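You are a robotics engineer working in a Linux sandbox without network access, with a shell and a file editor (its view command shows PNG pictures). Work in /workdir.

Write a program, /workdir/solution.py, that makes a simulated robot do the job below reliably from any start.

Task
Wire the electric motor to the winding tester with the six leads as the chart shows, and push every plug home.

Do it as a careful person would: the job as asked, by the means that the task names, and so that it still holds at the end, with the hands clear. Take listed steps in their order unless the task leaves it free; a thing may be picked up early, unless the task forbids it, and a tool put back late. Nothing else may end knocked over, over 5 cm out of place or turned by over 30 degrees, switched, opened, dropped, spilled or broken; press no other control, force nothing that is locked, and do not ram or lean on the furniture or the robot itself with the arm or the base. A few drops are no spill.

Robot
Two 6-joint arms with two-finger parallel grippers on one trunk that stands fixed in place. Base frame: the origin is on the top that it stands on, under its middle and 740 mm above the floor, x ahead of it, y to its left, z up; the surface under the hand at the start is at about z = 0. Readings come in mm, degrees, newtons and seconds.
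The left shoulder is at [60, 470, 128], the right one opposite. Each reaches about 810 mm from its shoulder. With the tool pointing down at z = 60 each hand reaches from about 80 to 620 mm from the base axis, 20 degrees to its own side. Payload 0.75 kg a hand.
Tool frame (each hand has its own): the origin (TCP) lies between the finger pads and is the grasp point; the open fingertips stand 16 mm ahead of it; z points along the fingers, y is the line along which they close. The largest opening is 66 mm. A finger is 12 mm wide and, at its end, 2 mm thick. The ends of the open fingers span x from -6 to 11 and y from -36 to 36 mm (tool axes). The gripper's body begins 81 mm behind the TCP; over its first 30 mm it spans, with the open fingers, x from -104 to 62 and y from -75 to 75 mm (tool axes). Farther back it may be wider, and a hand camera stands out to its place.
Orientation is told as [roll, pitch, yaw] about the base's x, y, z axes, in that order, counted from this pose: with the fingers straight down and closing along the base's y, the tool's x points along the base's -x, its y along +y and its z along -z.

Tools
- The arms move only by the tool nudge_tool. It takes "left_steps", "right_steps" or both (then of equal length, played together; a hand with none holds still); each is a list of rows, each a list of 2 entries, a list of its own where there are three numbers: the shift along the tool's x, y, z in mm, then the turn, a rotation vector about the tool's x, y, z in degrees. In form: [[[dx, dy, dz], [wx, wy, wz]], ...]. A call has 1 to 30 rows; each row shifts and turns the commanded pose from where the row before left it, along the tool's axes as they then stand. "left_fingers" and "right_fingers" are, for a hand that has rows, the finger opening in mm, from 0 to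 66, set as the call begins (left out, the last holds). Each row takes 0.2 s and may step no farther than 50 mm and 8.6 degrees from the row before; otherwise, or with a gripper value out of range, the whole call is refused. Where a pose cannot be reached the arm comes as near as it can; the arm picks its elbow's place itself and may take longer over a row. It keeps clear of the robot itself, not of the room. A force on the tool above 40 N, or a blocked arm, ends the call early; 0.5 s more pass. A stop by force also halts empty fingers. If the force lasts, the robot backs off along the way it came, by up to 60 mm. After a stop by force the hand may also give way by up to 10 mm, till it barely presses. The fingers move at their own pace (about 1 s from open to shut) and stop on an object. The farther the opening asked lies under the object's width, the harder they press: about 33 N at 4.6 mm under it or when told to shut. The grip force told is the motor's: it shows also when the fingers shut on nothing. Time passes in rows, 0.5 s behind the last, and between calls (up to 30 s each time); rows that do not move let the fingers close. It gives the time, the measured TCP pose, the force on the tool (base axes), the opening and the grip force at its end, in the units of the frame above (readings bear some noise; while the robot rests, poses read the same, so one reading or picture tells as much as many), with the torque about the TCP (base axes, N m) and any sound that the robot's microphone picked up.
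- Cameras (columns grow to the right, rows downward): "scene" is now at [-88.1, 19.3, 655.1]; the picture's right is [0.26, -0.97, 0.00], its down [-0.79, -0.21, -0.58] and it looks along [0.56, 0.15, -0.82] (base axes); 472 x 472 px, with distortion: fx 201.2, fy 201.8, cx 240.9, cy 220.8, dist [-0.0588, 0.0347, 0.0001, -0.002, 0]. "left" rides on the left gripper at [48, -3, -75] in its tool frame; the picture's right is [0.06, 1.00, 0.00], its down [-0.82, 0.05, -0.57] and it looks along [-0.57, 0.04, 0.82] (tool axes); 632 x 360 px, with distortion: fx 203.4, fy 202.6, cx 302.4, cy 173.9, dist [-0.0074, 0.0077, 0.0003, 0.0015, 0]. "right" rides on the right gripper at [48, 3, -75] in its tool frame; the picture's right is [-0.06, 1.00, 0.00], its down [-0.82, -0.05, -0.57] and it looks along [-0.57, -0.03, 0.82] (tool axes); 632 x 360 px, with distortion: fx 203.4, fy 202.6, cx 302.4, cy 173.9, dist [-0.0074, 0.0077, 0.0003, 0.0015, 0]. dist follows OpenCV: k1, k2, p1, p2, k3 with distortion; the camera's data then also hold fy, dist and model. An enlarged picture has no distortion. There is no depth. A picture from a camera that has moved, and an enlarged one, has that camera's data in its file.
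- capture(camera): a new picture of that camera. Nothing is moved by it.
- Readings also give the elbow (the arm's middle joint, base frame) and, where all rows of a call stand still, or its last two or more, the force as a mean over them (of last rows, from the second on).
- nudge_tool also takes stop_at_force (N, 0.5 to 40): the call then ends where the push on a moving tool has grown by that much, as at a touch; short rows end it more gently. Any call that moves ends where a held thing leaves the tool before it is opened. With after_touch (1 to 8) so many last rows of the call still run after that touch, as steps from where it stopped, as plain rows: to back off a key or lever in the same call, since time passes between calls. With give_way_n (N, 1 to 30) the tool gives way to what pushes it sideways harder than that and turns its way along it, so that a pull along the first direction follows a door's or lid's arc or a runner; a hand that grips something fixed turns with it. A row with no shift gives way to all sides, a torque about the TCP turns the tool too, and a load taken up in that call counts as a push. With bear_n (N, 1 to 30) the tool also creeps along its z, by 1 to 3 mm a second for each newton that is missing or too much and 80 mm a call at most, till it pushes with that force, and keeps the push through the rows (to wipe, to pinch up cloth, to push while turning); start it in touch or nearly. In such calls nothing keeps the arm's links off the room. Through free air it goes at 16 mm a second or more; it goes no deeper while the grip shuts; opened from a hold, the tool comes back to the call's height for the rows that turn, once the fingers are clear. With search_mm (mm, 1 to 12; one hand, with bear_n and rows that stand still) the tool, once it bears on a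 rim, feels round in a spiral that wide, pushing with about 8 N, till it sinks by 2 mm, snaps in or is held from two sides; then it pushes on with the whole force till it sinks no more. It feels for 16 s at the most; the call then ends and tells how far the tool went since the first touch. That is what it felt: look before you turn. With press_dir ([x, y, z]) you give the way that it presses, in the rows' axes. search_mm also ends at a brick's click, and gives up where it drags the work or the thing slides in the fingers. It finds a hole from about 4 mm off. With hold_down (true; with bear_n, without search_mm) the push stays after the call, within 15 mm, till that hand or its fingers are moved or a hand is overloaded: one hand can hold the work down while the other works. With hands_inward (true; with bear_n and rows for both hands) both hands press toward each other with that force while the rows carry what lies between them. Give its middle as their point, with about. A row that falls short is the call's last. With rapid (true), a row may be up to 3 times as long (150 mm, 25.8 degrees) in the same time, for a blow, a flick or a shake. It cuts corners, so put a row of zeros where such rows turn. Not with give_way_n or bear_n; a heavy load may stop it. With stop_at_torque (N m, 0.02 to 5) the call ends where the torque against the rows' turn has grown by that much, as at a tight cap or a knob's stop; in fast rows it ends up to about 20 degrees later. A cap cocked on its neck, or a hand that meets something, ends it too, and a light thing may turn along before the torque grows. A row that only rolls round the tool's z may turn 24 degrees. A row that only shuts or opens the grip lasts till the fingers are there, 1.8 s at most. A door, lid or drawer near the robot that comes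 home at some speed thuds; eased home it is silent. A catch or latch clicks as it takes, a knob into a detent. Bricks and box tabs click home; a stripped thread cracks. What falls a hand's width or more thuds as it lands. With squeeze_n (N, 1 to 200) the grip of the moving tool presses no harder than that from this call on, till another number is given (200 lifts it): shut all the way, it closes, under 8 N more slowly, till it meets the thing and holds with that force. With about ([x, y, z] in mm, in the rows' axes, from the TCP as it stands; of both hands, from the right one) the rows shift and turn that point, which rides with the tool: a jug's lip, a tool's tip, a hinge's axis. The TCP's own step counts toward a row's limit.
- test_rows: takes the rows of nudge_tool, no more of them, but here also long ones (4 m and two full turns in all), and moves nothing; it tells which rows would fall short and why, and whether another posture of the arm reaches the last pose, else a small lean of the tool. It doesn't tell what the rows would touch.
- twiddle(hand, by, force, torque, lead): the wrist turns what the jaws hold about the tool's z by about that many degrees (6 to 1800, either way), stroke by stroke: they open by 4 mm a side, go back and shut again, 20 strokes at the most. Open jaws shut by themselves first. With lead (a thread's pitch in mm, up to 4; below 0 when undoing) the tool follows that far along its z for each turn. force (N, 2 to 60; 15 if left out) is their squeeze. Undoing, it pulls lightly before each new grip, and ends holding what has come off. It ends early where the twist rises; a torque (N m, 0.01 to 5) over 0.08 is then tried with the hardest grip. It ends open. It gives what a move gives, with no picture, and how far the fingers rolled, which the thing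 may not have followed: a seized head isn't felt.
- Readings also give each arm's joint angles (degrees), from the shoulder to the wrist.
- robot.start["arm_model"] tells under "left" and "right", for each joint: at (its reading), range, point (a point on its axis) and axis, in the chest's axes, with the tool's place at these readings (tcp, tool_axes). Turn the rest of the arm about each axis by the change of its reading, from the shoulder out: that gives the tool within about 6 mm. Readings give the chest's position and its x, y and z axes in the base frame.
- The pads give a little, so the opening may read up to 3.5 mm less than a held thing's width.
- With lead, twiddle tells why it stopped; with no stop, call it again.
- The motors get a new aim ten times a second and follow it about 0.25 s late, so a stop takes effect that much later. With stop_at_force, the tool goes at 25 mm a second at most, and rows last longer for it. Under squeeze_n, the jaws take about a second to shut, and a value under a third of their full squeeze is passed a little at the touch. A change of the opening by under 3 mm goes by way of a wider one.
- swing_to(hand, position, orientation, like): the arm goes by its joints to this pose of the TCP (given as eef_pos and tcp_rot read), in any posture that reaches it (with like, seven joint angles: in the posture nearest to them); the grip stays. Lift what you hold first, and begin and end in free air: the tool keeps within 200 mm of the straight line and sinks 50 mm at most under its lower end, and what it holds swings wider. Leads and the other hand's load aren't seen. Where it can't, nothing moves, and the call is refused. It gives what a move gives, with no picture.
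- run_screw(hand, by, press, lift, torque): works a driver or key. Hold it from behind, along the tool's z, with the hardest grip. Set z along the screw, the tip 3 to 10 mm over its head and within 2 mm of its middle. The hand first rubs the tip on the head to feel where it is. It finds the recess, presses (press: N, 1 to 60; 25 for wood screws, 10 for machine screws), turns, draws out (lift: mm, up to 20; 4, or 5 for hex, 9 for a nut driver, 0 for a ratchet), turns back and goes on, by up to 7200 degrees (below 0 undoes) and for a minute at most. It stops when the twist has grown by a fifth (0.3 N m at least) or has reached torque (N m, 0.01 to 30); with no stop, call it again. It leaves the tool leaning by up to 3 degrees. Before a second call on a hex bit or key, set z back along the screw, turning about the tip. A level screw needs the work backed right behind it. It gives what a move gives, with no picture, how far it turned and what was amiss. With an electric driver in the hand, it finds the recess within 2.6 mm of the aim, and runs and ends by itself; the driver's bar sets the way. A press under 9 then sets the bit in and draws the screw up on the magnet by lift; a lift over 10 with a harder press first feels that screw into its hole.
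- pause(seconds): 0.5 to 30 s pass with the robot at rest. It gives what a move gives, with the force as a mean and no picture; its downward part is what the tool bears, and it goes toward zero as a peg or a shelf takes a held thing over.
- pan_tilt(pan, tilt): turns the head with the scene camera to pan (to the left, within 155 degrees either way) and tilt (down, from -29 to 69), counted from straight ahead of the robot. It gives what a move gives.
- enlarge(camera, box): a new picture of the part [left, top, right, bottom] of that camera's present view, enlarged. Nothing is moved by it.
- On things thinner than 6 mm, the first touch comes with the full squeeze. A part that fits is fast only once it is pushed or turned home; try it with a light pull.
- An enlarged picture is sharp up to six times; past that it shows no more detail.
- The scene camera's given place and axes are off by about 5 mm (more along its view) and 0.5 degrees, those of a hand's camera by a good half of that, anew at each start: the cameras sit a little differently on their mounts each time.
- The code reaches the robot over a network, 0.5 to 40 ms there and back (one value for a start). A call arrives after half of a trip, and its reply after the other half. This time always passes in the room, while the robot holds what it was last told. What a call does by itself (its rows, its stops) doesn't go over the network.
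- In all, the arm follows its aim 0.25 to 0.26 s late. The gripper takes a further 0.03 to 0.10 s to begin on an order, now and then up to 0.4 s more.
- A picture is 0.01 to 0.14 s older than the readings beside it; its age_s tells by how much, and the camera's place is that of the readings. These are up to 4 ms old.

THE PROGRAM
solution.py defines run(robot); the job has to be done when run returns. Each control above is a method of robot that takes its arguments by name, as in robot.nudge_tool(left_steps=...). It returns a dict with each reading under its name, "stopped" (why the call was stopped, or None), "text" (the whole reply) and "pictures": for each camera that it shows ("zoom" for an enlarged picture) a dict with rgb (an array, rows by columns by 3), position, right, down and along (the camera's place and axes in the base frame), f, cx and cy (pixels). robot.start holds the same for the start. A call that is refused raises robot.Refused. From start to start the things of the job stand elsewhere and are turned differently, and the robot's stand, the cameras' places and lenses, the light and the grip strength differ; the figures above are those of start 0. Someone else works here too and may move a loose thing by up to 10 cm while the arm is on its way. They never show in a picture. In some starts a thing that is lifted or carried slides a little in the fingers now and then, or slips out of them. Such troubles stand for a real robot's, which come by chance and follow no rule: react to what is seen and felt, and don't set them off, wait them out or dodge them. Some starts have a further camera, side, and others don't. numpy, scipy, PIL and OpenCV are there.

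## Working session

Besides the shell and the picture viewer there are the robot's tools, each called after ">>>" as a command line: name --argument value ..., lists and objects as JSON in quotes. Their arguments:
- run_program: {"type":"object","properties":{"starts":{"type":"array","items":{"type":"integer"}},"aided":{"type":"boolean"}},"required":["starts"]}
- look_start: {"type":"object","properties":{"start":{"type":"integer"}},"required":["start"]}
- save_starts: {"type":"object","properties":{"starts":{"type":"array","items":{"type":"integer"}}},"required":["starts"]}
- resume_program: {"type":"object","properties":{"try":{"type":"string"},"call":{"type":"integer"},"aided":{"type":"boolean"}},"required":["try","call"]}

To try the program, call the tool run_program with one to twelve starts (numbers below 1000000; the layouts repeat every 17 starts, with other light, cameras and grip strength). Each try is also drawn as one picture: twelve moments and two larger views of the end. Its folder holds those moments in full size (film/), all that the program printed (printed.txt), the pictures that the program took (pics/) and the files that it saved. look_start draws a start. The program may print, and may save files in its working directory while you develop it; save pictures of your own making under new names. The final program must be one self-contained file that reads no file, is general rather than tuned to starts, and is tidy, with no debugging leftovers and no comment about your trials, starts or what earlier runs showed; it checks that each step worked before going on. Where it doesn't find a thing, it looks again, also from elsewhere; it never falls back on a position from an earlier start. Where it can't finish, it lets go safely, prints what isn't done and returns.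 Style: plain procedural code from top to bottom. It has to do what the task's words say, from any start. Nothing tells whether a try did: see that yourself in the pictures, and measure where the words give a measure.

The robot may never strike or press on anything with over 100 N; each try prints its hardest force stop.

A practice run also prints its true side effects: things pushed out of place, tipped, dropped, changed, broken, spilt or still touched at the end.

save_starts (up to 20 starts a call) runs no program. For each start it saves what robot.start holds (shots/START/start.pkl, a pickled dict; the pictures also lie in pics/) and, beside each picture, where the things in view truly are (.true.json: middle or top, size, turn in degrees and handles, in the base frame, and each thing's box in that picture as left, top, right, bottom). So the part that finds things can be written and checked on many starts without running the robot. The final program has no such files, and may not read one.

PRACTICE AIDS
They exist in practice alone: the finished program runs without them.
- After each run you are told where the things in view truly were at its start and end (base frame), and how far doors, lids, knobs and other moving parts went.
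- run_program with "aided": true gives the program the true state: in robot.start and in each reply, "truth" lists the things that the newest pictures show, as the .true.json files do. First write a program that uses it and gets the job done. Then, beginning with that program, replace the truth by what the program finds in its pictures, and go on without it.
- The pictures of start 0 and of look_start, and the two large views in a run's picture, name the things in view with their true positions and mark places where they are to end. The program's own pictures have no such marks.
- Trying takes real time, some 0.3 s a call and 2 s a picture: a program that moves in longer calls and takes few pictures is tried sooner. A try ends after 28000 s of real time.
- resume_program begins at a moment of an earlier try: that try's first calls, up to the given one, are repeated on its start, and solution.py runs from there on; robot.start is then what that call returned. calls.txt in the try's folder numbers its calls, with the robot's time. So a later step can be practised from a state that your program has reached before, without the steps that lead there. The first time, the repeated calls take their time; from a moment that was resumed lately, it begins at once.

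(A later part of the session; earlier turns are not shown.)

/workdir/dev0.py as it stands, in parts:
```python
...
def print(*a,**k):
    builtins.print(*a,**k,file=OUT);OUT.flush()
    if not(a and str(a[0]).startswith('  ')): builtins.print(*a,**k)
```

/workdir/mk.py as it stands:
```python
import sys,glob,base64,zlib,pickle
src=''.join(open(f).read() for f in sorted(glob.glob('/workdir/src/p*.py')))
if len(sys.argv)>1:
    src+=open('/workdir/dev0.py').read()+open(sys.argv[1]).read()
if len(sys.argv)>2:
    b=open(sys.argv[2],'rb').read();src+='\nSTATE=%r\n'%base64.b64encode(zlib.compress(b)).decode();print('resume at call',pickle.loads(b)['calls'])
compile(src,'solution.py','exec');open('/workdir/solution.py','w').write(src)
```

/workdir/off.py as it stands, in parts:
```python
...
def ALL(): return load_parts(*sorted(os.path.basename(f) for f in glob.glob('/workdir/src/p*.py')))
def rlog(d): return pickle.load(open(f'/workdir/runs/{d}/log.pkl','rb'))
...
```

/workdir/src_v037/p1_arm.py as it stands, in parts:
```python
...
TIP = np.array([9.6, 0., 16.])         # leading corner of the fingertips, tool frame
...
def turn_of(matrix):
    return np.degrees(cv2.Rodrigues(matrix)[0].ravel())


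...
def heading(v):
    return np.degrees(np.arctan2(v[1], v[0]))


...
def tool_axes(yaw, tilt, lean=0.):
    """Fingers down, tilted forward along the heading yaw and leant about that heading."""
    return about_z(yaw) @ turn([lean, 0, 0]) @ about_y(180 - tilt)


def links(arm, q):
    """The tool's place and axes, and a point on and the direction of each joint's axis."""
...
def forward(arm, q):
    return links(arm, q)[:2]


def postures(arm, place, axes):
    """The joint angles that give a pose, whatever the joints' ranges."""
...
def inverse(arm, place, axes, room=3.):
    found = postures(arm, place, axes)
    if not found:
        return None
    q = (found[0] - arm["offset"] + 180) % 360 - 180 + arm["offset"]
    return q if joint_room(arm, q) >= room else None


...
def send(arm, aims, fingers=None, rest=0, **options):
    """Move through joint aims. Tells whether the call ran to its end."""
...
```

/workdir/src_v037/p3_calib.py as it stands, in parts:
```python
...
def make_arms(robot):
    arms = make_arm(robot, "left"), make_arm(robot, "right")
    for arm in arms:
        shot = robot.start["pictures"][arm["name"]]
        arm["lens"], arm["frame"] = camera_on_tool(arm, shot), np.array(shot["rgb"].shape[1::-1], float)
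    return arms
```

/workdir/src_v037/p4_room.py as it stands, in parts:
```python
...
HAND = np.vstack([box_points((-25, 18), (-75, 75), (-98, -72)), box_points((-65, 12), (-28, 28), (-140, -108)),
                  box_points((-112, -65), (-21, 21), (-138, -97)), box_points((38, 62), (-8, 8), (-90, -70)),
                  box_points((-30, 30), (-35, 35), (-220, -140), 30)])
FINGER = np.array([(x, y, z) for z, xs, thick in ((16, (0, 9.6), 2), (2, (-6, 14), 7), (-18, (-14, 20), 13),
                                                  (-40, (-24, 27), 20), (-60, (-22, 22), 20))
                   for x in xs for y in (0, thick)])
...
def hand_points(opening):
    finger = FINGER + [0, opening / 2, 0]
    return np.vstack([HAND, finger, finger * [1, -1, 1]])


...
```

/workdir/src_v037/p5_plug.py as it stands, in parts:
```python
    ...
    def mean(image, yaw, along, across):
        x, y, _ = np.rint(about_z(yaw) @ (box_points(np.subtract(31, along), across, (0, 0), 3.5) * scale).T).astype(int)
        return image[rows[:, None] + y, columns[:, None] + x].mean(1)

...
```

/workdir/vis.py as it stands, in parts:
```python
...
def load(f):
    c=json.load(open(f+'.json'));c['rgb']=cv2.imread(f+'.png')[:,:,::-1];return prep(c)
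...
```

View /workdir/v/a.png

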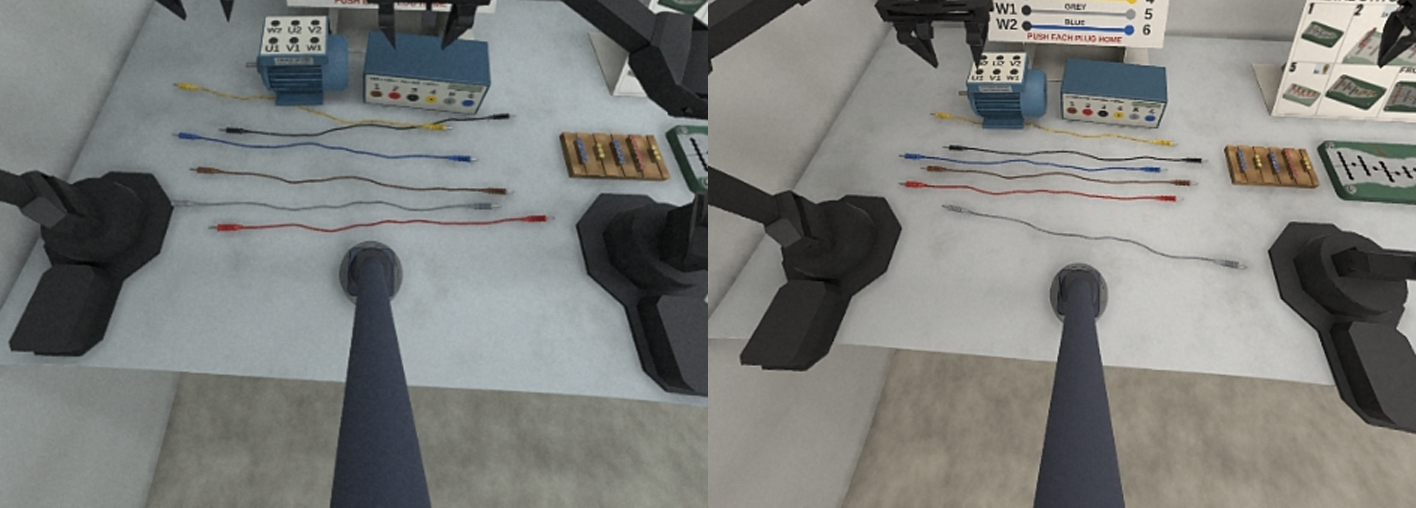

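```bash
cd /workdir && python - <<'E'
from off import *
g=ALL();globals().update(g);np.set_printoptions(precision=0,suppress=True,linewidth=200)
for run in ('032_start2','032_start10'):
    LG=rlog(run);arms={e['hand']:e['arm'] for e in LG if e['tag']=='pic'};n=0
    for e in LG:
        if e['tag']=='send' and 'body' in str(e['reply']['stopped']):
            a=arms[e['hand']];q=e['read']+a['offset'];p,A,pts,d=links(a,q)
            print(run,e['call'],e['reply']['stopped'][60:130],'q',q,'tcp',p,'z',A[:,2]*10,'x',A[:,0]*10,'elbow',pts[2],'wrist',pts[3],'F',e['force'],e['reply']['left_ft_torque'],e['width'])
            if not n: print(e['reply']['text'])
            n+=1
print(a['range'],a['lengths'])
E
```

```text
032_start2 751 by as much as was asked (hand on the robot's body); the commanded pose q [ -54.  -20.  149.   17.   71. -151.] tcp [178. 402.  60.] z [ 0.  4. -9.] x [-0. -9. -4.] elbow [ 33. 508. 430.] wrist [169. 319. 242.] F [ 1. -8.  7.] [0.34, 0.26, 0.29] 15.8
time: 1093.7
left_eef_pos: [195.6, 401.3, 65.7]
left_tcp_rot: [-7.0, -27.5, 84.2]
left_ft_force: [0.6, -7.8, 7.3]
left_ft_torque: [0.34, 0.26, 0.29]
left_grip_width: 15.8
left_gripper_force: 0.1
left_joint angles: [57.0, -19.8, 0.0, 148.8, -24.0, 70.3, 151.5]
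left_elbow: [35.1, 508.1, 429.8]
left hand out of reach, approached as far as the arm can: row 2 (row 2: the arm would meet the robot's body; short by 4.0 mm and 0.0 degrees)
right_eef_pos: [267.0, -422.7, 319.6]
right_tcp_rot: [-0.3, 0.8, 17.2]
right_ft_force: [-0.1, -0.3, -0.3]
right_ft_torque: [0.0, -0.03, 0.01]
right_grip_width: 65.4
right_gripper_force: 0.2
right_joint angles: [13.2, -24.4, 0.0, 96.3, -0.4, 108.9, -4.2]
right_elbow: [-8.0, -486.1, 426.0]
left joints allow a turn about the tool's z of: [320.0, -20.0]
chest position: [0.2, 0.0, 127.9]
chest axes: [[1.0, 0.0, 0.0], [0.0, 1.0, 0.0], [0.0, 0.0, 1.0]]
stops so far: 10, the hardest at 49 N
stopped in row 2 (left hand): the force on the tool changed by as much as was asked (hand on the robot's body); the commanded pose now lies on the row's line, as far along as the tool got
032_start2 791 by as much as was asked (hand on the robot's body); the commanded pose q [ -54.  -21.  149.   18.   73. -152.] tcp [177. 408.  65.] z [ 0.  4. -9.] x [-0. -9. -4.] elbow [ 31. 510. 430.] wrist [169. 319. 244.] F [ 3. -5.  5.] [0.27, 0.23, 0.19] 14.9
032_start2 857 by as much as was asked (hand on the robot's body); the commanded pose q [ -54.  -20.  148.   17.   73. -152.] tcp [177. 405.  64.] z [ 0.  4. -9.] x [-0. -9. -4.] elbow [ 35. 506. 431.] wrist [170. 315. 243.] F [ 2. -6.  6.] [0.28, 0.22, 0.21] 15.5
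032_start2 1598 ts limit at 40 N (the readings are from after the stop) (hand on the r q [ -55.  -28.  148.   20.   85. -149.] tcp [172. 429. 101.] z [ 1.  5. -9.] x [-0. -9. -5.] elbow [  9. 544. 421.] wrist [158. 328. 274.] F [ 0. -1.  2.] [0.09, 0.06, 0.1] 15.8
032_start2 2856 ts limit at 40 N (the readings are from after the stop) (hand on the r q [ -55.  -28.  147.   20.   85. -148.] tcp [173. 429. 102.] z [ 1.  5. -9.] x [-0. -9. -5.] elbow [  9. 544. 420.] wrist [159. 328. 275.] F [ 0. -0.  3.] [0.07, 0.05, 0.06] 20.1
032_start2 2874 ts limit at 40 N (the readings are from after the stop) (hand on the r q [ -55.  -30.  148.   20.   83. -146.] tcp [173. 429. 102.] z [ 1.  5. -9.] x [-1. -9. -5.] elbow [  2. 551. 417.] wrist [156. 335. 277.] F [ 1. -0.  2.] [0.1, 0.08, 0.05] 20.1
032_start2 2978 ts limit at 46 N (the readings are from after the stop) (hand on the r q [ -49.  -38.  152.   20.   85. -138.] tcp [159. 457. 100.] z [ 1.  4. -9.] x [-1. -9. -5.] elbow [-30. 576. 400.] wrist [148. 367. 279.] F [-6. -4. 17.] [-0.23, 0.27, 0.03] 17.4
032_start2 3241 ts limit at 52 N (the readings are from after the stop) (hand on the r q [ -54.  -33.  151.   18.   89. -148.] tcp [150. 454. 103.] z [ 0.  5. -8.] x [-0. -8. -5.] elbow [ -6. 561. 412.] wrist [149. 347. 271.] F [ 1. -1.  0.] [0.0, 0.0, 0.01] 1.9
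032_start2 3258 by as much as was asked (hand on the robot's body); the commanded pose q [ -56.  -29.  150.   21.   80. -147.] tcp [174. 428.  90.] z [ 1.  5. -9.] x [-1. -9. -5.] elbow [  9. 545. 420.] wrist [154. 333. 265.] F [ 6. -2.  3.] [-0.23, 0.02, 0.04] 14.6
032_start2 3550 ts limit at 52 N (the readings are from after the stop) (hand on the r q [ -55.  -31.  151.   19.   90. -149.] tcp [149. 454. 103.] z [-0.  6. -8.] x [-0. -8. -6.] elbow [  2. 554. 416.] wrist [150. 340. 267.] F [ 1. -1.  1.] [0.1, 0.07, 0.09] 4.0
032_start2 3617 ts limit at 41 N (the readings are from after the stop) (hand on the r q [ -52.  -27.  145.   11.   83. -147.] tcp [160. 407.  97.] z [-1.  4. -9.] x [ 0. -9. -4.] elbow [ 10. 534. 423.] wrist [173. 326. 280.] F [ 2. -4. 17.] [-0.12, 0.28, 0.1] 20.1
032_start10 2773 the robot's body); the commanded pose is now the measured one q [-93.  23.  87.  14.  86. -64.] tcp [90. 70. 87.] z [ 3.  3. -9.] x [-8.  5. -1.] elbow [ 52. 296. 379.] wrist [ 39.  16. 272.] F [-0. -6. -1.] [0.1, 0.04, 0.03] 65.5
time: 4260.7
left_eef_pos: [87.6, 70.1, 84.9]
left_tcp_rot: [20.1, -3.9, -29.0]
left_ft_force: [-0.2, -6.3, -0.7]
left_ft_torque: [0.1, 0.04, 0.03]
left_grip_width: 65.5
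left_gripper_force: 0.0
left_joint angles: [92.1, 23.4, 0.0, 87.6, -12.2, 85.6, 66.5]
left_elbow: [53.9, 295.9, 380.0]
left hand out of reach, approached as far as the arm can: row 2 (row 2: the arm would meet the robot's body; short by 11.0 mm and 2.0 degrees)
right_eef_pos: [265.4, -422.0, 319.3]
right_tcp_rot: [0.2, 0.0, 18.4]
right_ft_force: [-0.7, -0.5, -0.2]
right_ft_torque: [0.02, 0.01, 0.01]
right_grip_width: 65.9
right_gripper_force: 0.1
right_joint angles: [13.0, -25.2, 0.0, 97.0, 0.3, 108.3, -5.5]
right_elbow: [-11.9, -486.8, 425.1]
left joints allow a turn about the tool's z of: [90.0, -100.0]
chest position: [-0.0, 0.1, 128.0]
chest axes: [[1.0, 0.0, 0.0], [0.0, 1.0, 0.0], [0.0, 0.0, 1.0]]
head pan, tilt: [-0.4, 48.0]
stops so far: 3, the hardest at 40 N
stopped in row 3 (left hand): the arm was blocked (arm near the robot's body); the commanded pose is now the measured one
[[-175.  175.]
 [-104.   70.]
 [   2.  178.]
 [-175.  175.]
 [-105.  126.]
 [-175.  175.]] [306. 300. 200.]
```

```bash
cd /workdir && cat > e31.py <<'E'
def probe(arm,poses):
    p,A=forward(arm,arm['aim']);rows=[]
    for b,B in poses:
        rows.append([(A.T@(b-p)).tolist(),turn_of(A.T@B).tolist()]);p,A=b,B
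    r=arm['robot'].test_rows(**{arm['name']+'_steps':rows})
    return r
def experiment(robot):
    L,R=make_arms(robot)
    send(L,[],0,rest=5)
    for x,y in ((150,380),(150,410),(160,470),(175,470),(190,470),(205,470),(107,370),(107,350),(107,335),(60,360),(60,345),(170,390),(165,365),(140,355),(185,420)):
        A=tool_axes(heading([60-x,470-y]),28);t=A@TIP
        r=probe(L,[(np.array([x,y,z])-t,A) for z in (150,110,90,70,50,30,5)])
        print(x,y,r['text'][:420] if x==150 and y==380 else ' '.join(w for w in r['text'].replace('the arm would meet','').split())[:330])
E
python mk.py e31.py
```

```text
(no output)
```

>>> run_program --starts '[19]'

```text
start 19: the program ran to its end; ended at 3 s after 16 calls; force stops 0; side effects: none; picture: runs/040_start19/film.png
truly, at the start (base frame, mm): grey lead middle [193.0, 131.0, 2.0]; grey plug middle [179.0, 412.0, 6.0], turned -178.0 degrees; grey plug middle [208.0, -149.0, 6.0], turned -178.0 degrees; red lead middle [239.0, 149.0, 2.0]; red plug middle [239.0, 430.0, 6.0], turned 179.0 degrees; red plug middle [240.0, -132.0, 6.0], turned 179.0 degrees; brown lead middle [284.0, 59.0, 2.0]; brown plug middle [286.0, 340.0, 6.0], turned 178.0 degrees; brown plug middle [283.0, -222.0, 6.0], turned 178.0 degrees; blue lead middle [317.0, 197.0, 2.0]; blue plug middle [322.0, 478.0, 6.0], turned 178.0 degrees; blue plug middle [314.0, -84.0, 6.0], turned 178.0 degrees; black lead middle [331.0, 75.0, 2.0]; black plug middle [344.0, 356.0, 6.0], turned 176.0 degrees; black plug middle [318.0, -206.0, 6.0], turned 176.0 degrees; yellow lead middle [433.0, 171.0, 3.0]
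truly, at the end (base frame, mm): grey lead middle [193.0, 131.0, 2.0]; grey plug middle [179.0, 412.0, 6.0], turned -178.0 degrees; grey plug middle [208.0, -149.0, 6.0], turned -178.0 degrees; red lead middle [239.0, 149.0, 2.0]; red plug middle [239.0, 430.0, 6.0], turned 179.0 degrees; red plug middle [240.0, -132.0, 6.0], turned 179.0 degrees; brown lead middle [284.0, 59.0, 2.0]; brown plug middle [286.0, 340.0, 6.0], turned 178.0 degrees; brown plug middle [283.0, -222.0, 6.0], turned 178.0 degrees; blue lead middle [317.0, 197.0, 2.0]; blue plug middle [322.0, 478.0, 6.0], turned 178.0 degrees; blue plug middle [314.0, -84.0, 6.0], turned 178.0 degrees; black lead middle [331.0, 75.0, 2.0]; black plug middle [344.0, 356.0, 6.0], turned 176.0 degrees; black plug middle [318.0, -206.0, 6.0], turned 176.0 degrees; yellow lead middle [433.0, 171.0, 3.0]
t its end (1 is at the shoulder); short by 6.0 mm and 5.0 degrees; no clear posture reaches the last pose from here; it does with the tool turned by [13.0, 0.0, -7.0] degrees about the base axes)
107 370 left hand would fall short: row 1, 2, 3, 4, 5, 6, 7 (row 1: joint 6 at its end (1 is at the shoulder); short by 8.0 mm and 3.0 degrees; no clear posture reaches the last pose from here)
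107 350 left hand would fall short: row 1, 2, 3, 4, 5, 6, 7 (row 1: joint 6 at its end (1 is at the shoulder); short by 8.0 mm and 3.0 degrees; no clear posture reaches the last pose from here; it does with the tool turned by [5.0, -12.0, -7.0] degrees about the base axes)
107 335 left hand would fall short: row 1, 2, 3, 4, 5, 6, 7 (row 1: joint 6 at its end (1 is at the shoulder); short by 9.0 mm and 3.0 degrees; no clear posture reaches the last pose from here; it does with the tool turned by [4.0, -13.0, -7.0] degrees about the base axes)
60 360 left hand would fall short: row 1, 2, 3, 4, 5, 6, 7 (row 1: joint 6 at its end (1 is at the shoulder); short by 9.0 mm and 3.0 degrees; no clear posture reaches the last pose from here)
60 345 left hand would fall short: row 1, 2, 3, 4, 5, 6, 7 (row 1: joint 6 at its end (1 is at the shoulder); short by 10.0 mm and 3.0 degrees; no clear posture reaches the last pose from here; it does with the tool turned by [0.0, -13.0, -7.0] degrees about the base axes)
170 390 left hand would fall short: row 1, 2, 3, 4, 5, 6, 7 (row 1: joint 6 at its end (1 is at the shoulder); short by 7.0 mm and 4.0 degrees; no clear posture reaches the last pose from here; it does with the tool turned by [11.0, -8.0, -7.0] degrees about the base axes)
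165 365 left hand would fall short: row 1, 2, 3, 4, 5, 6, 7 (row 1: joint 6 at its end (1 is at the shoulder); short by 7.0 mm and 4.0 degrees; no clear posture reaches the last pose from here; it does with the tool turned by [9.0, -9.0, -7.0] degrees about the base axes)
140 355 left hand would fall short: row 1, 2, 3, 4, 5, 6, 7 (row 1: joint 6 at its end (1 is at the shoulder); short by 8.0 mm and 4.0 degrees; no clear posture reaches the last pose from here; it does with the tool turned by [8.0, -11.0, -7.0] degrees about the base axes)
185 420 left hand would fall short: row 1, 2, 3, 4, 5, 6, 7 (row 1: joint 6 at its end (1 is at the shoulder); short by 7.0 mm and 5.0 degrees; no clear posture reaches the last pose from here; it does with the tool turned by [12.0, -5.0, -7.0] degrees about the base axes)
```

```bash
cd /workdir && cat > e31.py <<'E'
def probe(arm,poses):
    p,A=forward(arm,arm['aim']);rows=[]
    for b,B in poses:
        rows.append([(A.T@(b-p)).tolist(),turn_of(A.T@B).tolist()]);p,A=b,B
    return arm['robot'].test_rows(**{arm['name']+'_steps':rows})
def experiment(robot):
    L,R=make_arms(robot);rng=np.random.default_rng(1);res=[];t0=time.time()
    send(L,[],16,rest=5)
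    while len(res)<220:
        r,b=rng.uniform(95,190),rng.uniform(-105,5)
        x,y=60+r*np.cos(np.radians(b)),470+r*np.sin(np.radians(b))
        if len(res)>=180: x,y=rng.uniform(40,150),rng.uniform(-20,130)
        body=rng.random()<.5
        A=tool_axes(90+rng.uniform(-20,20),rng.uniform(20,36),rng.uniform(-15,15)) if body else tool_axes(-90+rng.uniform(-25,25),rng.uniform(-20,28),rng.uniform(-40,40))
        P=[(np.array([x,y,z]),A) for z in np.arange(150,15,-6.)]
        qs=[inverse(L,*p,6) for p in P]
        if any(q is None for q in qs): continue
        up=inverse(L,np.array([x+60,y-60*(y>200),260]),A,6)
        if up is None: continue
        pre=[forward(L,q) for q in np.linspace(L['aim'],up,5)[1:]]
        try: t=probe(L,pre+P)['text']
        except Exception as e: t='refused '+str(e)
        res.append((x,y,A,t))
    pickle.dump(res,open('probe.pkl','wb'));print('done')
E
python mk.py e31.py
```

```text
(no output)
```

>>> run_program --starts '[19]'

```text
start 19: the program ran to its end; ended at 10 s after 221 calls; force stops 0; side effects: none; picture: runs/041_start19/film.png
truly, at the start (base frame, mm): grey lead middle [193.0, 131.0, 2.0]; grey plug middle [179.0, 412.0, 6.0], turned -178.0 degrees; grey plug middle [208.0, -149.0, 6.0], turned -178.0 degrees; red lead middle [239.0, 149.0, 2.0]; red plug middle [239.0, 430.0, 6.0], turned 179.0 degrees; red plug middle [240.0, -132.0, 6.0], turned 179.0 degrees; brown lead middle [284.0, 59.0, 2.0]; brown plug middle [286.0, 340.0, 6.0], turned 178.0 degrees; brown plug middle [283.0, -222.0, 6.0], turned 178.0 degrees; blue lead middle [317.0, 197.0, 2.0]; blue plug middle [322.0, 478.0, 6.0], turned 178.0 degrees; blue plug middle [314.0, -84.0, 6.0], turned 178.0 degrees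; black lead middle [331.0, 75.0, 2.0]; black plug middle [344.0, 356.0, 6.0], turned 176.0 degrees; black plug middle [318.0, -206.0, 6.0], turned 176.0 degrees; yellow lead middle [433.0, 171.0, 3.0]
truly, at the end (base frame, mm): grey lead middle [193.0, 131.0, 2.0]; grey plug middle [179.0, 412.0, 6.0], turned -178.0 degrees; grey plug middle [208.0, -149.0, 6.0], turned -178.0 degrees; red lead middle [239.0, 149.0, 2.0]; red plug middle [239.0, 430.0, 6.0], turned 179.0 degrees; red plug middle [240.0, -132.0, 6.0], turned 179.0 degrees; brown lead middle [284.0, 59.0, 2.0]; brown plug middle [286.0, 340.0, 6.0], turned 178.0 degrees; brown plug middle [283.0, -222.0, 6.0], turned 178.0 degrees; blue lead middle [317.0, 197.0, 2.0]; blue plug middle [322.0, 478.0, 6.0], turned 178.0 degrees; blue plug middle [314.0, -84.0, 6.0], turned 178.0 degrees; black lead middle [331.0, 75.0, 2.0]; black plug middle [344.0, 356.0, 6.0], turned 176.0 degrees; black plug middle [318.0, -206.0, 6.0], turned 176.0 degrees; yellow lead middle [433.0, 171.0, 3.0]
done
```

```bash
cd /workdir; cat > pr.py <<'E'
from off import *
import re,collections
g=ALL();globals().update(g);np.set_printoptions(precision=0,suppress=True,linewidth=200)
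res=pickle.load(open('runs/041_start19/probe.pkl','rb'))
arm=[e for e in rlog('037_start19') if e['tag']=='pic' and e['hand']=='left'][-1]['arm']
D=[];why=collections.Counter()
for x,y,A,t in res:
    m=re.search(r'short: row ([\d, ]+) \(row \d+: ([^;]*)',t)
    if m:
        rows=[int(v) for v in m.group(1).split(',')];why[m.group(2)]+=1
        if 'meet' not in m.group(2): continue
        r=[v for v in rows if v>4]
        z=150-6*(r[0]-5) if r else None
    else: why[t[:60]]+=1;z=None
    D.append((x,y,A,z))
print(why)
pickle.dump(D,open('probe_d.pkl','wb'))
import cv2
im=np.full((900,900,3),255,np.uint8)
for x,y,A,z in D:
    if y>200:
        body=A[1,0]<0
        cv2.putText(im,'.' if z is None else str(z),(int((x-20)*3.6),int((500-y)*3.6)),0,.42,(200,0,0) if body else (0,0,200),1)
cv2.circle(im,(144,108),360,(0,150,0));cv2.imwrite('v/a.png',im)
print([(round(x),round(y),z) for x,y,A,z in D if y<200])
E
python pr.py
```

```text
Counter({"the arm would meet the robot's body": 134, 'every row is in reach': 86})
[(104, 30, None), (49, -18, 96), (141, 4, None), (87, 53, None), (86, 129, None), (66, 125, None), (63, 114, None), (101, 36, 72), (121, 7, None), (145, 75, None), (130, 53, None), (48, 92, 90), (149, 93, None), (75, 64, 24), (44, 80, None), (133, 31, None), (109, 26, None), (133, 93, None), (92, -8, 150), (96, 91, 102), (53, -11, 84), (100, 113, None), (108, 24, None), (135, 87, None), (97, 115, None), (101, 12, 30), (65, 106, None), (118, 73, None), (48, -13, 102), (137, 14, None), (42, 49, 54), (95, 121, None), (79, 61, None), (82, 0, None), (60, -3, 54), (130, 103, None), (149, 32, None), (98, 119, None), (86, 128, None), (81, 67, None)]
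```

View /workdir/v/a.png

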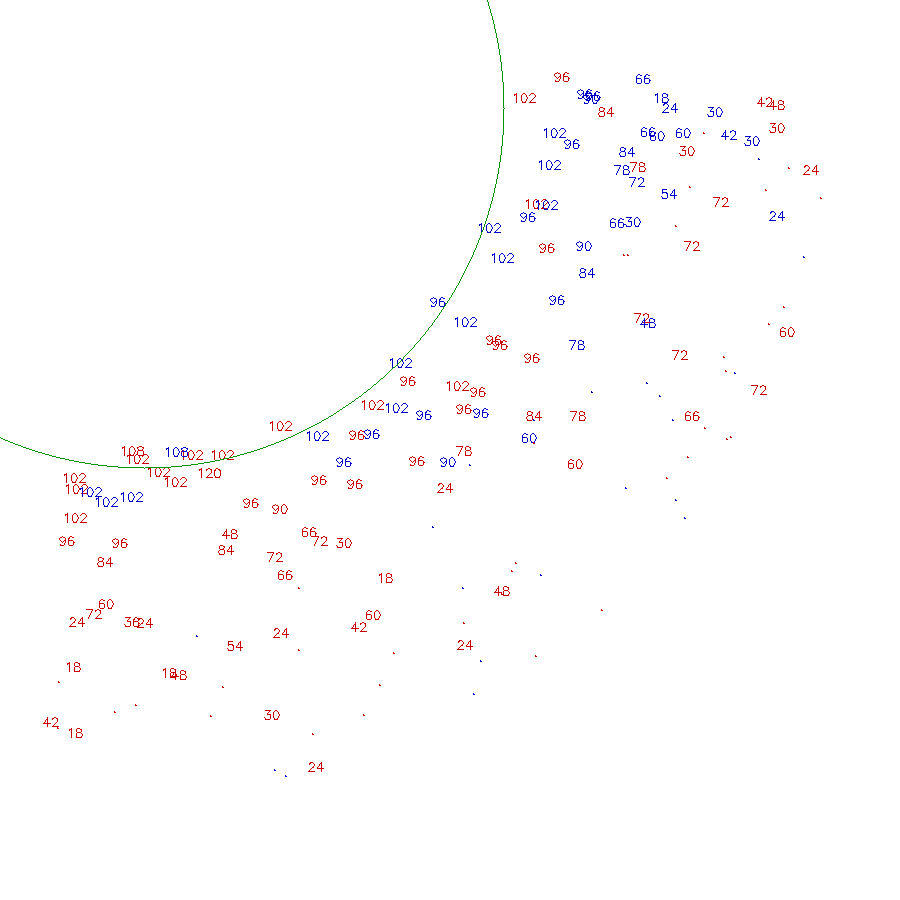

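```bash
cd /workdir && cat > pr2.py <<'E'
from off import *
g=ALL();globals().update(g);np.set_printoptions(precision=1,suppress=True,linewidth=200)
D=pickle.load(open('probe_d.pkl','rb'));H=hand_points(16)
fin=np.vstack([a+(b-a)*t for a,b in zip(FINGER[:-4],FINGER[4:]) for t in (0,.25,.5,.75)])+[0,8,0]
H=np.vstack([HAND,fin,fin*[1,-1,1]])
def pred(x,y,A,r,h):
    P=np.array([x,y,0])+H@A.T;ins=np.hypot(P[:,0]-60,P[:,1]-470)<r
    return max(h-P[ins,2].min(),12) if ins.any() else 12
best=[]
for r in range(100,136,2):
    for h in range(74,100,2):
        e=np.array([pred(x,y,A,r,h)-((z+3) if z else 12) for x,y,A,z in D if y>200]);best.append((np.abs(e).mean(),r,h))
print(sorted(best)[:6]);_,r,h=min(best)
for x,y,A,z in D:
    if y>200:
        p=pred(x,y,A,r,h)
        if abs(p-((z+3) if z else 12))>14: print(round(x),round(y),'r',round(np.hypot(x-60,y-470)),'b',round(heading([x-60,y-470])),'z',A[:,2],'x',A[:,0],z,round(p))
for x,y,A,z in D:
    if y<200:
        m=[]
        for zz in ([z] if z else [18,60,100,150]):
            P=np.array([x,y,zz])+np.vstack([H,[[0,0,-200],[0,0,-260]]])@A.T;k=np.hypot(P[:,0],P[:,1]).argmin();m.append((round(np.hypot(*P[k,:2])),P[k].round()))
        if z or min(v[0] for v in m)<50: print(round(x),round(y),z,min(m,key=lambda v:v[0]))
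E
python pr2.py
```

```text
[(np.float64(5.050737518024989), 114, 84), (np.float64(5.179138849314951), 114, 82), (np.float64(5.3220576840520675), 114, 86), (np.float64(5.363455524695483), 116, 82), (np.float64(5.438964942364942), 116, 84), (np.float64(5.501353911632892), 112, 84)]
207 361 r 183 b -37 z [ 0.3  0.4 -0.9] x [-0.1 -0.9 -0.5] None 26
113 348 r 133 b -66 z [-0.6  0.  -0.8] x [ 0.2  1.  -0.1] 30 78
75 367 r 104 b -82 z [-0.5 -0.5 -0.8] x [-0.4  0.9 -0.3] 120 105
207 462 r 148 b -3 z [ 0.2  0.5 -0.9] x [-0.2 -0.8 -0.5] 60 36
207 400 r 162 b -25 z [ 0.4 -0.3 -0.9] x [ 0.3  1.  -0.2] 72 55
107 348 r 130 b -69 z [ 0.  -0.2 -1. ] x [ 0.2  1.  -0.2] 72 93
210 430 r 155 b -15 z [ 0.2 -0.4 -0.9] x [ 0.4  0.9 -0.3] 72 55
97 339 r 136 b -74 z [-0.1 -0.4 -0.9] x [-0.4  0.8 -0.3] 66 84
103 351 r 127 b -70 z [-0.2 -0.2 -0.9] x [ 0.1  1.  -0.3] 66 93
200 461 r 140 b -4 z [-0.1  0.6 -0.8] x [-0.3 -0.8 -0.6] 60 28
165 377 r 140 b -42 z [ 0.   0.4 -0.9] x [-0.2 -0.9 -0.4] 60 37
157 335 r 166 b -54 z [-0.2 -0.4 -0.9] x [ 0.1  0.9 -0.5] 48 22
82 350 r 121 b -80 z [ 0.   0.2 -1. ] x [-0.4  0.9  0.2] 48 99
125 338 r 147 b -64 z [-0.1  0.1 -1. ] x [0.3 0.9 0. ] 18 46
198 409 r 151 b -24 z [ 0.2  0.3 -0.9] x [-0.3 -0.9 -0.4] 48 34
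189 437 r 133 b -14 z [-0.1  0.4 -0.9] x [-0.2 -0.9 -0.4] 66 33
94 344 r 131 b -75 z [ 0.3 -0.  -1. ] x [0.2 1.  0. ] 72 93
194 437 r 138 b -14 z [-0.3  0.4 -0.9] x [ 0.1 -0.9 -0.4] 30 12
121 301 r 179 b -70 z [ 0.3 -0.1 -0.9] x [-0.2  1.  -0.1] None 30
49 -18 96 (33, array([32., -9., 88.]))
141 4 None (27, array([ 24.,  14., 210.]))
87 53 None (44, array([ 20.,  39., 100.]))
86 129 None (41, array([ 39.,  12., 146.]))
66 125 None (29, array([  6.,  28., 113.]))
101 36 72 (3, array([  1.,   3., 159.]))
130 53 None (34, array([ 31., -13., 139.]))
48 92 90 (3, array([ -3.,   0., 212.]))
149 93 None (46, array([ 40.,  23., 202.]))
75 64 24 (10, array([ 10.,   0., 144.]))
44 80 None (18, array([ 17.,  -5., 173.]))
92 -8 150 (3, array([ -1.,   3., 325.]))
96 91 102 (5, array([  1.,   4., 193.]))
53 -11 84 (5, array([ -3.,  -4., 195.]))
108 24 None (40, array([33., 22., 92.]))
101 12 30 (18, array([ 17.,  -4., 123.]))
118 73 None (40, array([ 37.,  14., 139.]))
48 -13 102 (7, array([  5.,  -5., 200.]))
42 49 54 (35, array([ 35.,   6., 152.]))
95 121 None (45, array([ 17.,  42., 119.]))
79 61 None (22, array([ 21.,  -4., 149.]))
60 -3 54 (30, array([ 22.,  20., 150.]))
149 32 None (46, array([ 45.,  10., 216.]))
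86 128 None (14, array([  2.,  14., 189.]))
81 67 None (49, array([ 23.,  44., 105.]))
```

```bash
cd /workdir && cat > pr3.py <<'E'
from off import *
g=ALL();globals().update(g);np.set_printoptions(precision=1,suppress=True,linewidth=200)
D=[d for d in pickle.load(open('probe_d.pkl','rb')) if d[1]>200]
arm=[e for e in rlog('037_start19') if e['tag']=='pic' and e['hand']=='left'][-1]['arm'];print(arm['offset'])
fin=np.vstack([a+(b-a)*t for a,b in zip(FINGER[:-4],FINGER[4:]) for t in (0,.25,.5,.75)])+[0,8,0]
H=np.vstack([HAND,fin,fin*[1,-1,1]]);Z=np.arange(150,15,-6.)
for k in (0,1):
    PP=[]
    for x,y,A,z in D:
        P=[]
        for zz in Z:
            p,B=forward(arm,postures(arm,np.array([x,y,zz]),A)[0]+k*arm['offset']);w=p+H@B.T;P.append(np.c_[np.hypot(w[:,0]-60,w[:,1]-470),w[:,2]])
        PP.append(np.array(P))
    def pred(P,r,h):
        hit=((P[...,0]<r)&(P[...,1]<h)).any(1);return Z[hit.argmax()] if hit.any() else 12
    print(k,[(round(a,2),b,c) for a,b,c in sorted((np.mean([abs(pred(P,r,h)-(d[3] or 12)) for P,d in zip(PP,D)]),r,h) for r in range(100,126,2) for h in range(76,94,2))[:5]])
E
python pr3.py
```

```text
[ 3.  -0.2  0.2 -6.8  0.6  0.9]
0 [(np.float64(4.57), 114, 84), (np.float64(5.03), 116, 84), (np.float64(5.07), 112, 84), (np.float64(5.07), 114, 86), (np.float64(5.17), 114, 82)]
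1 [(np.float64(8.97), 106, 82), (np.float64(9.07), 108, 82), (np.float64(9.1), 106, 84), (np.float64(9.1), 110, 82), (np.float64(9.13), 108, 80)]
```

```bash
cd /workdir && python - <<'E'
import re,glob,collections
S=collections.defaultdict(list)
for f in sorted(glob.glob('runs/03[02]_*/out.txt')):
    col=None;L=open(f).read().split('\n')[:1500]
    for i,l in enumerate(L):
        if '==' in l: col=l.split()[2]
        if 'candidate' in l and col:
            try:
                sh=[float(L[i+k].split()[3]) for k in (2,3)];sc=[float(L[i+k].split()[2]) for k in (2,3)]
            except Exception: continue
            S[col].append((max(sh),min(sh),float(l.split()[1]),'G' if 'grasp' in L[i+4] else ''))
for c,v in S.items(): print(c,' '.join('%.0f/%.0f%s'%(100*a,100*b,g) for a,b,s,g in sorted(v,reverse=True)))
E
```

```text
black 100/56G 100/56G 99/57G 99/57G 98/63G 98/54G 97/65G 97/60G 97/60G 97/59G 97/59G 97/57G 97/55G 95/64G 95/64G 95/63G 95/59G 95/55G 94/58G 93/61G 93/55G 87/54G 86/53G 83/43G
yellow 100/53G 99/62G 99/60G 98/66G 98/58G 98/52G 97/60G 96/67G 96/63G 96/60G 96/60G 96/58G 96/55G 95/64G 95/62G 95/62G 95/61G 95/59G 95/56G 94/57G 94/54G 93/70G 93/61G 93/50G 92/59G 92/58G 92/54G 92/48G 91/57G 91/55G 87/54G 84/55G 84/54G 81/57G 79/48G 77/45G 74/48G 73/55G 39/29 37/37 37/31 35/32 34/31 31/30
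blue 100/60G 100/52G 98/70G 98/62G 98/59G 98/58G 98/57G 98/57G 98/56G 98/55G 98/53G 97/63G 97/56G 97/55G 96/64G 96/63G 96/62G 96/60G 96/60G 96/59G 96/59G 96/55G 95/61G 95/58G 95/57G 92/49G 91/55G 91/53G 90/55G 79/51G
brown 100/63G 100/60G 100/56G 99/56G 99/55G 99/53G 98/69G 98/65G 98/64G 98/63G 98/60G 98/59G 98/57G 98/57G 98/57G 98/56G 98/54G 97/63G 97/62G 97/62G 97/61G 96/59G 96/58G 95/55G 94/62G 93/61G 93/50G 92/50G 89/50G 89/50G 88/60G 83/54G 81/40G
red 99/63G 99/62G 99/56G 98/66G 98/65G 98/62G 98/62G 98/61G 98/58G 98/58G 98/55G 98/51G 97/67G 97/63G 97/61G 97/61G 97/60G 97/54G 97/54G 97/53G 96/67G 96/62G 96/61G 96/60G 96/58G 96/53G 95/65G 94/60G 94/57G 94/55G 91/58G
grey 96/31 88/58G 85/60G 85/58G 84/52G 84/51G 84/39G 82/37G 81/51G 81/44G 80/47G 80/47G 80/41G 79/56G 79/54G 78/48G 78/43G 76/56G 76/37G 74/36G 73/48G 73/41G 72/46G 72/46G 72/28 71/54G 69/43G 69/41G 67/47 66/49 64/61 64/43 63/44 62/46 62/33 54/50 54/48 51/48 50/48 49/44 48/45 47/43 47/37 46/46 45/44 45/39 45/38 44/40 44/40 44/35 43/34 41/26 41/21 40/35 40/29 40/21 39/26 38/37 38/32 38/31 38/30 38/20 37/31 37/30 37/18 36/34 36/33 36/33G 36/33G 36/28 35/34G 35/32 35/29 34/33G 34/30 34/30 34/29 34/26 33/32 33/32 33/30 33/29 32/28 32/22 31/28 31/26 31/18 30/29 30/29 30/28 30/25 30/22 29/27 28/28 28/27 27/27 27/26 27/23 27/21 27/17 26/25 26/25 26/24 26/22 26/20 26/20 25/25 25/24 25/24 25/23 25/20 25/18 25/16 24/22 24/22 24/21 24/20 23/23 23/22 23/22 23/21 23/21 23/21 23/15 22/21 22/20 22/19 21/20 21/20 21/19 21/19 21/15 21/15 20/19 20/18 20/17 20/16 20/14 19/18 19/14 19/11 18/17 18/17 18/16 18/16 18/15 18/14 18/10 18/10 17/14 17/13 16/15 16/14 15/14
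```

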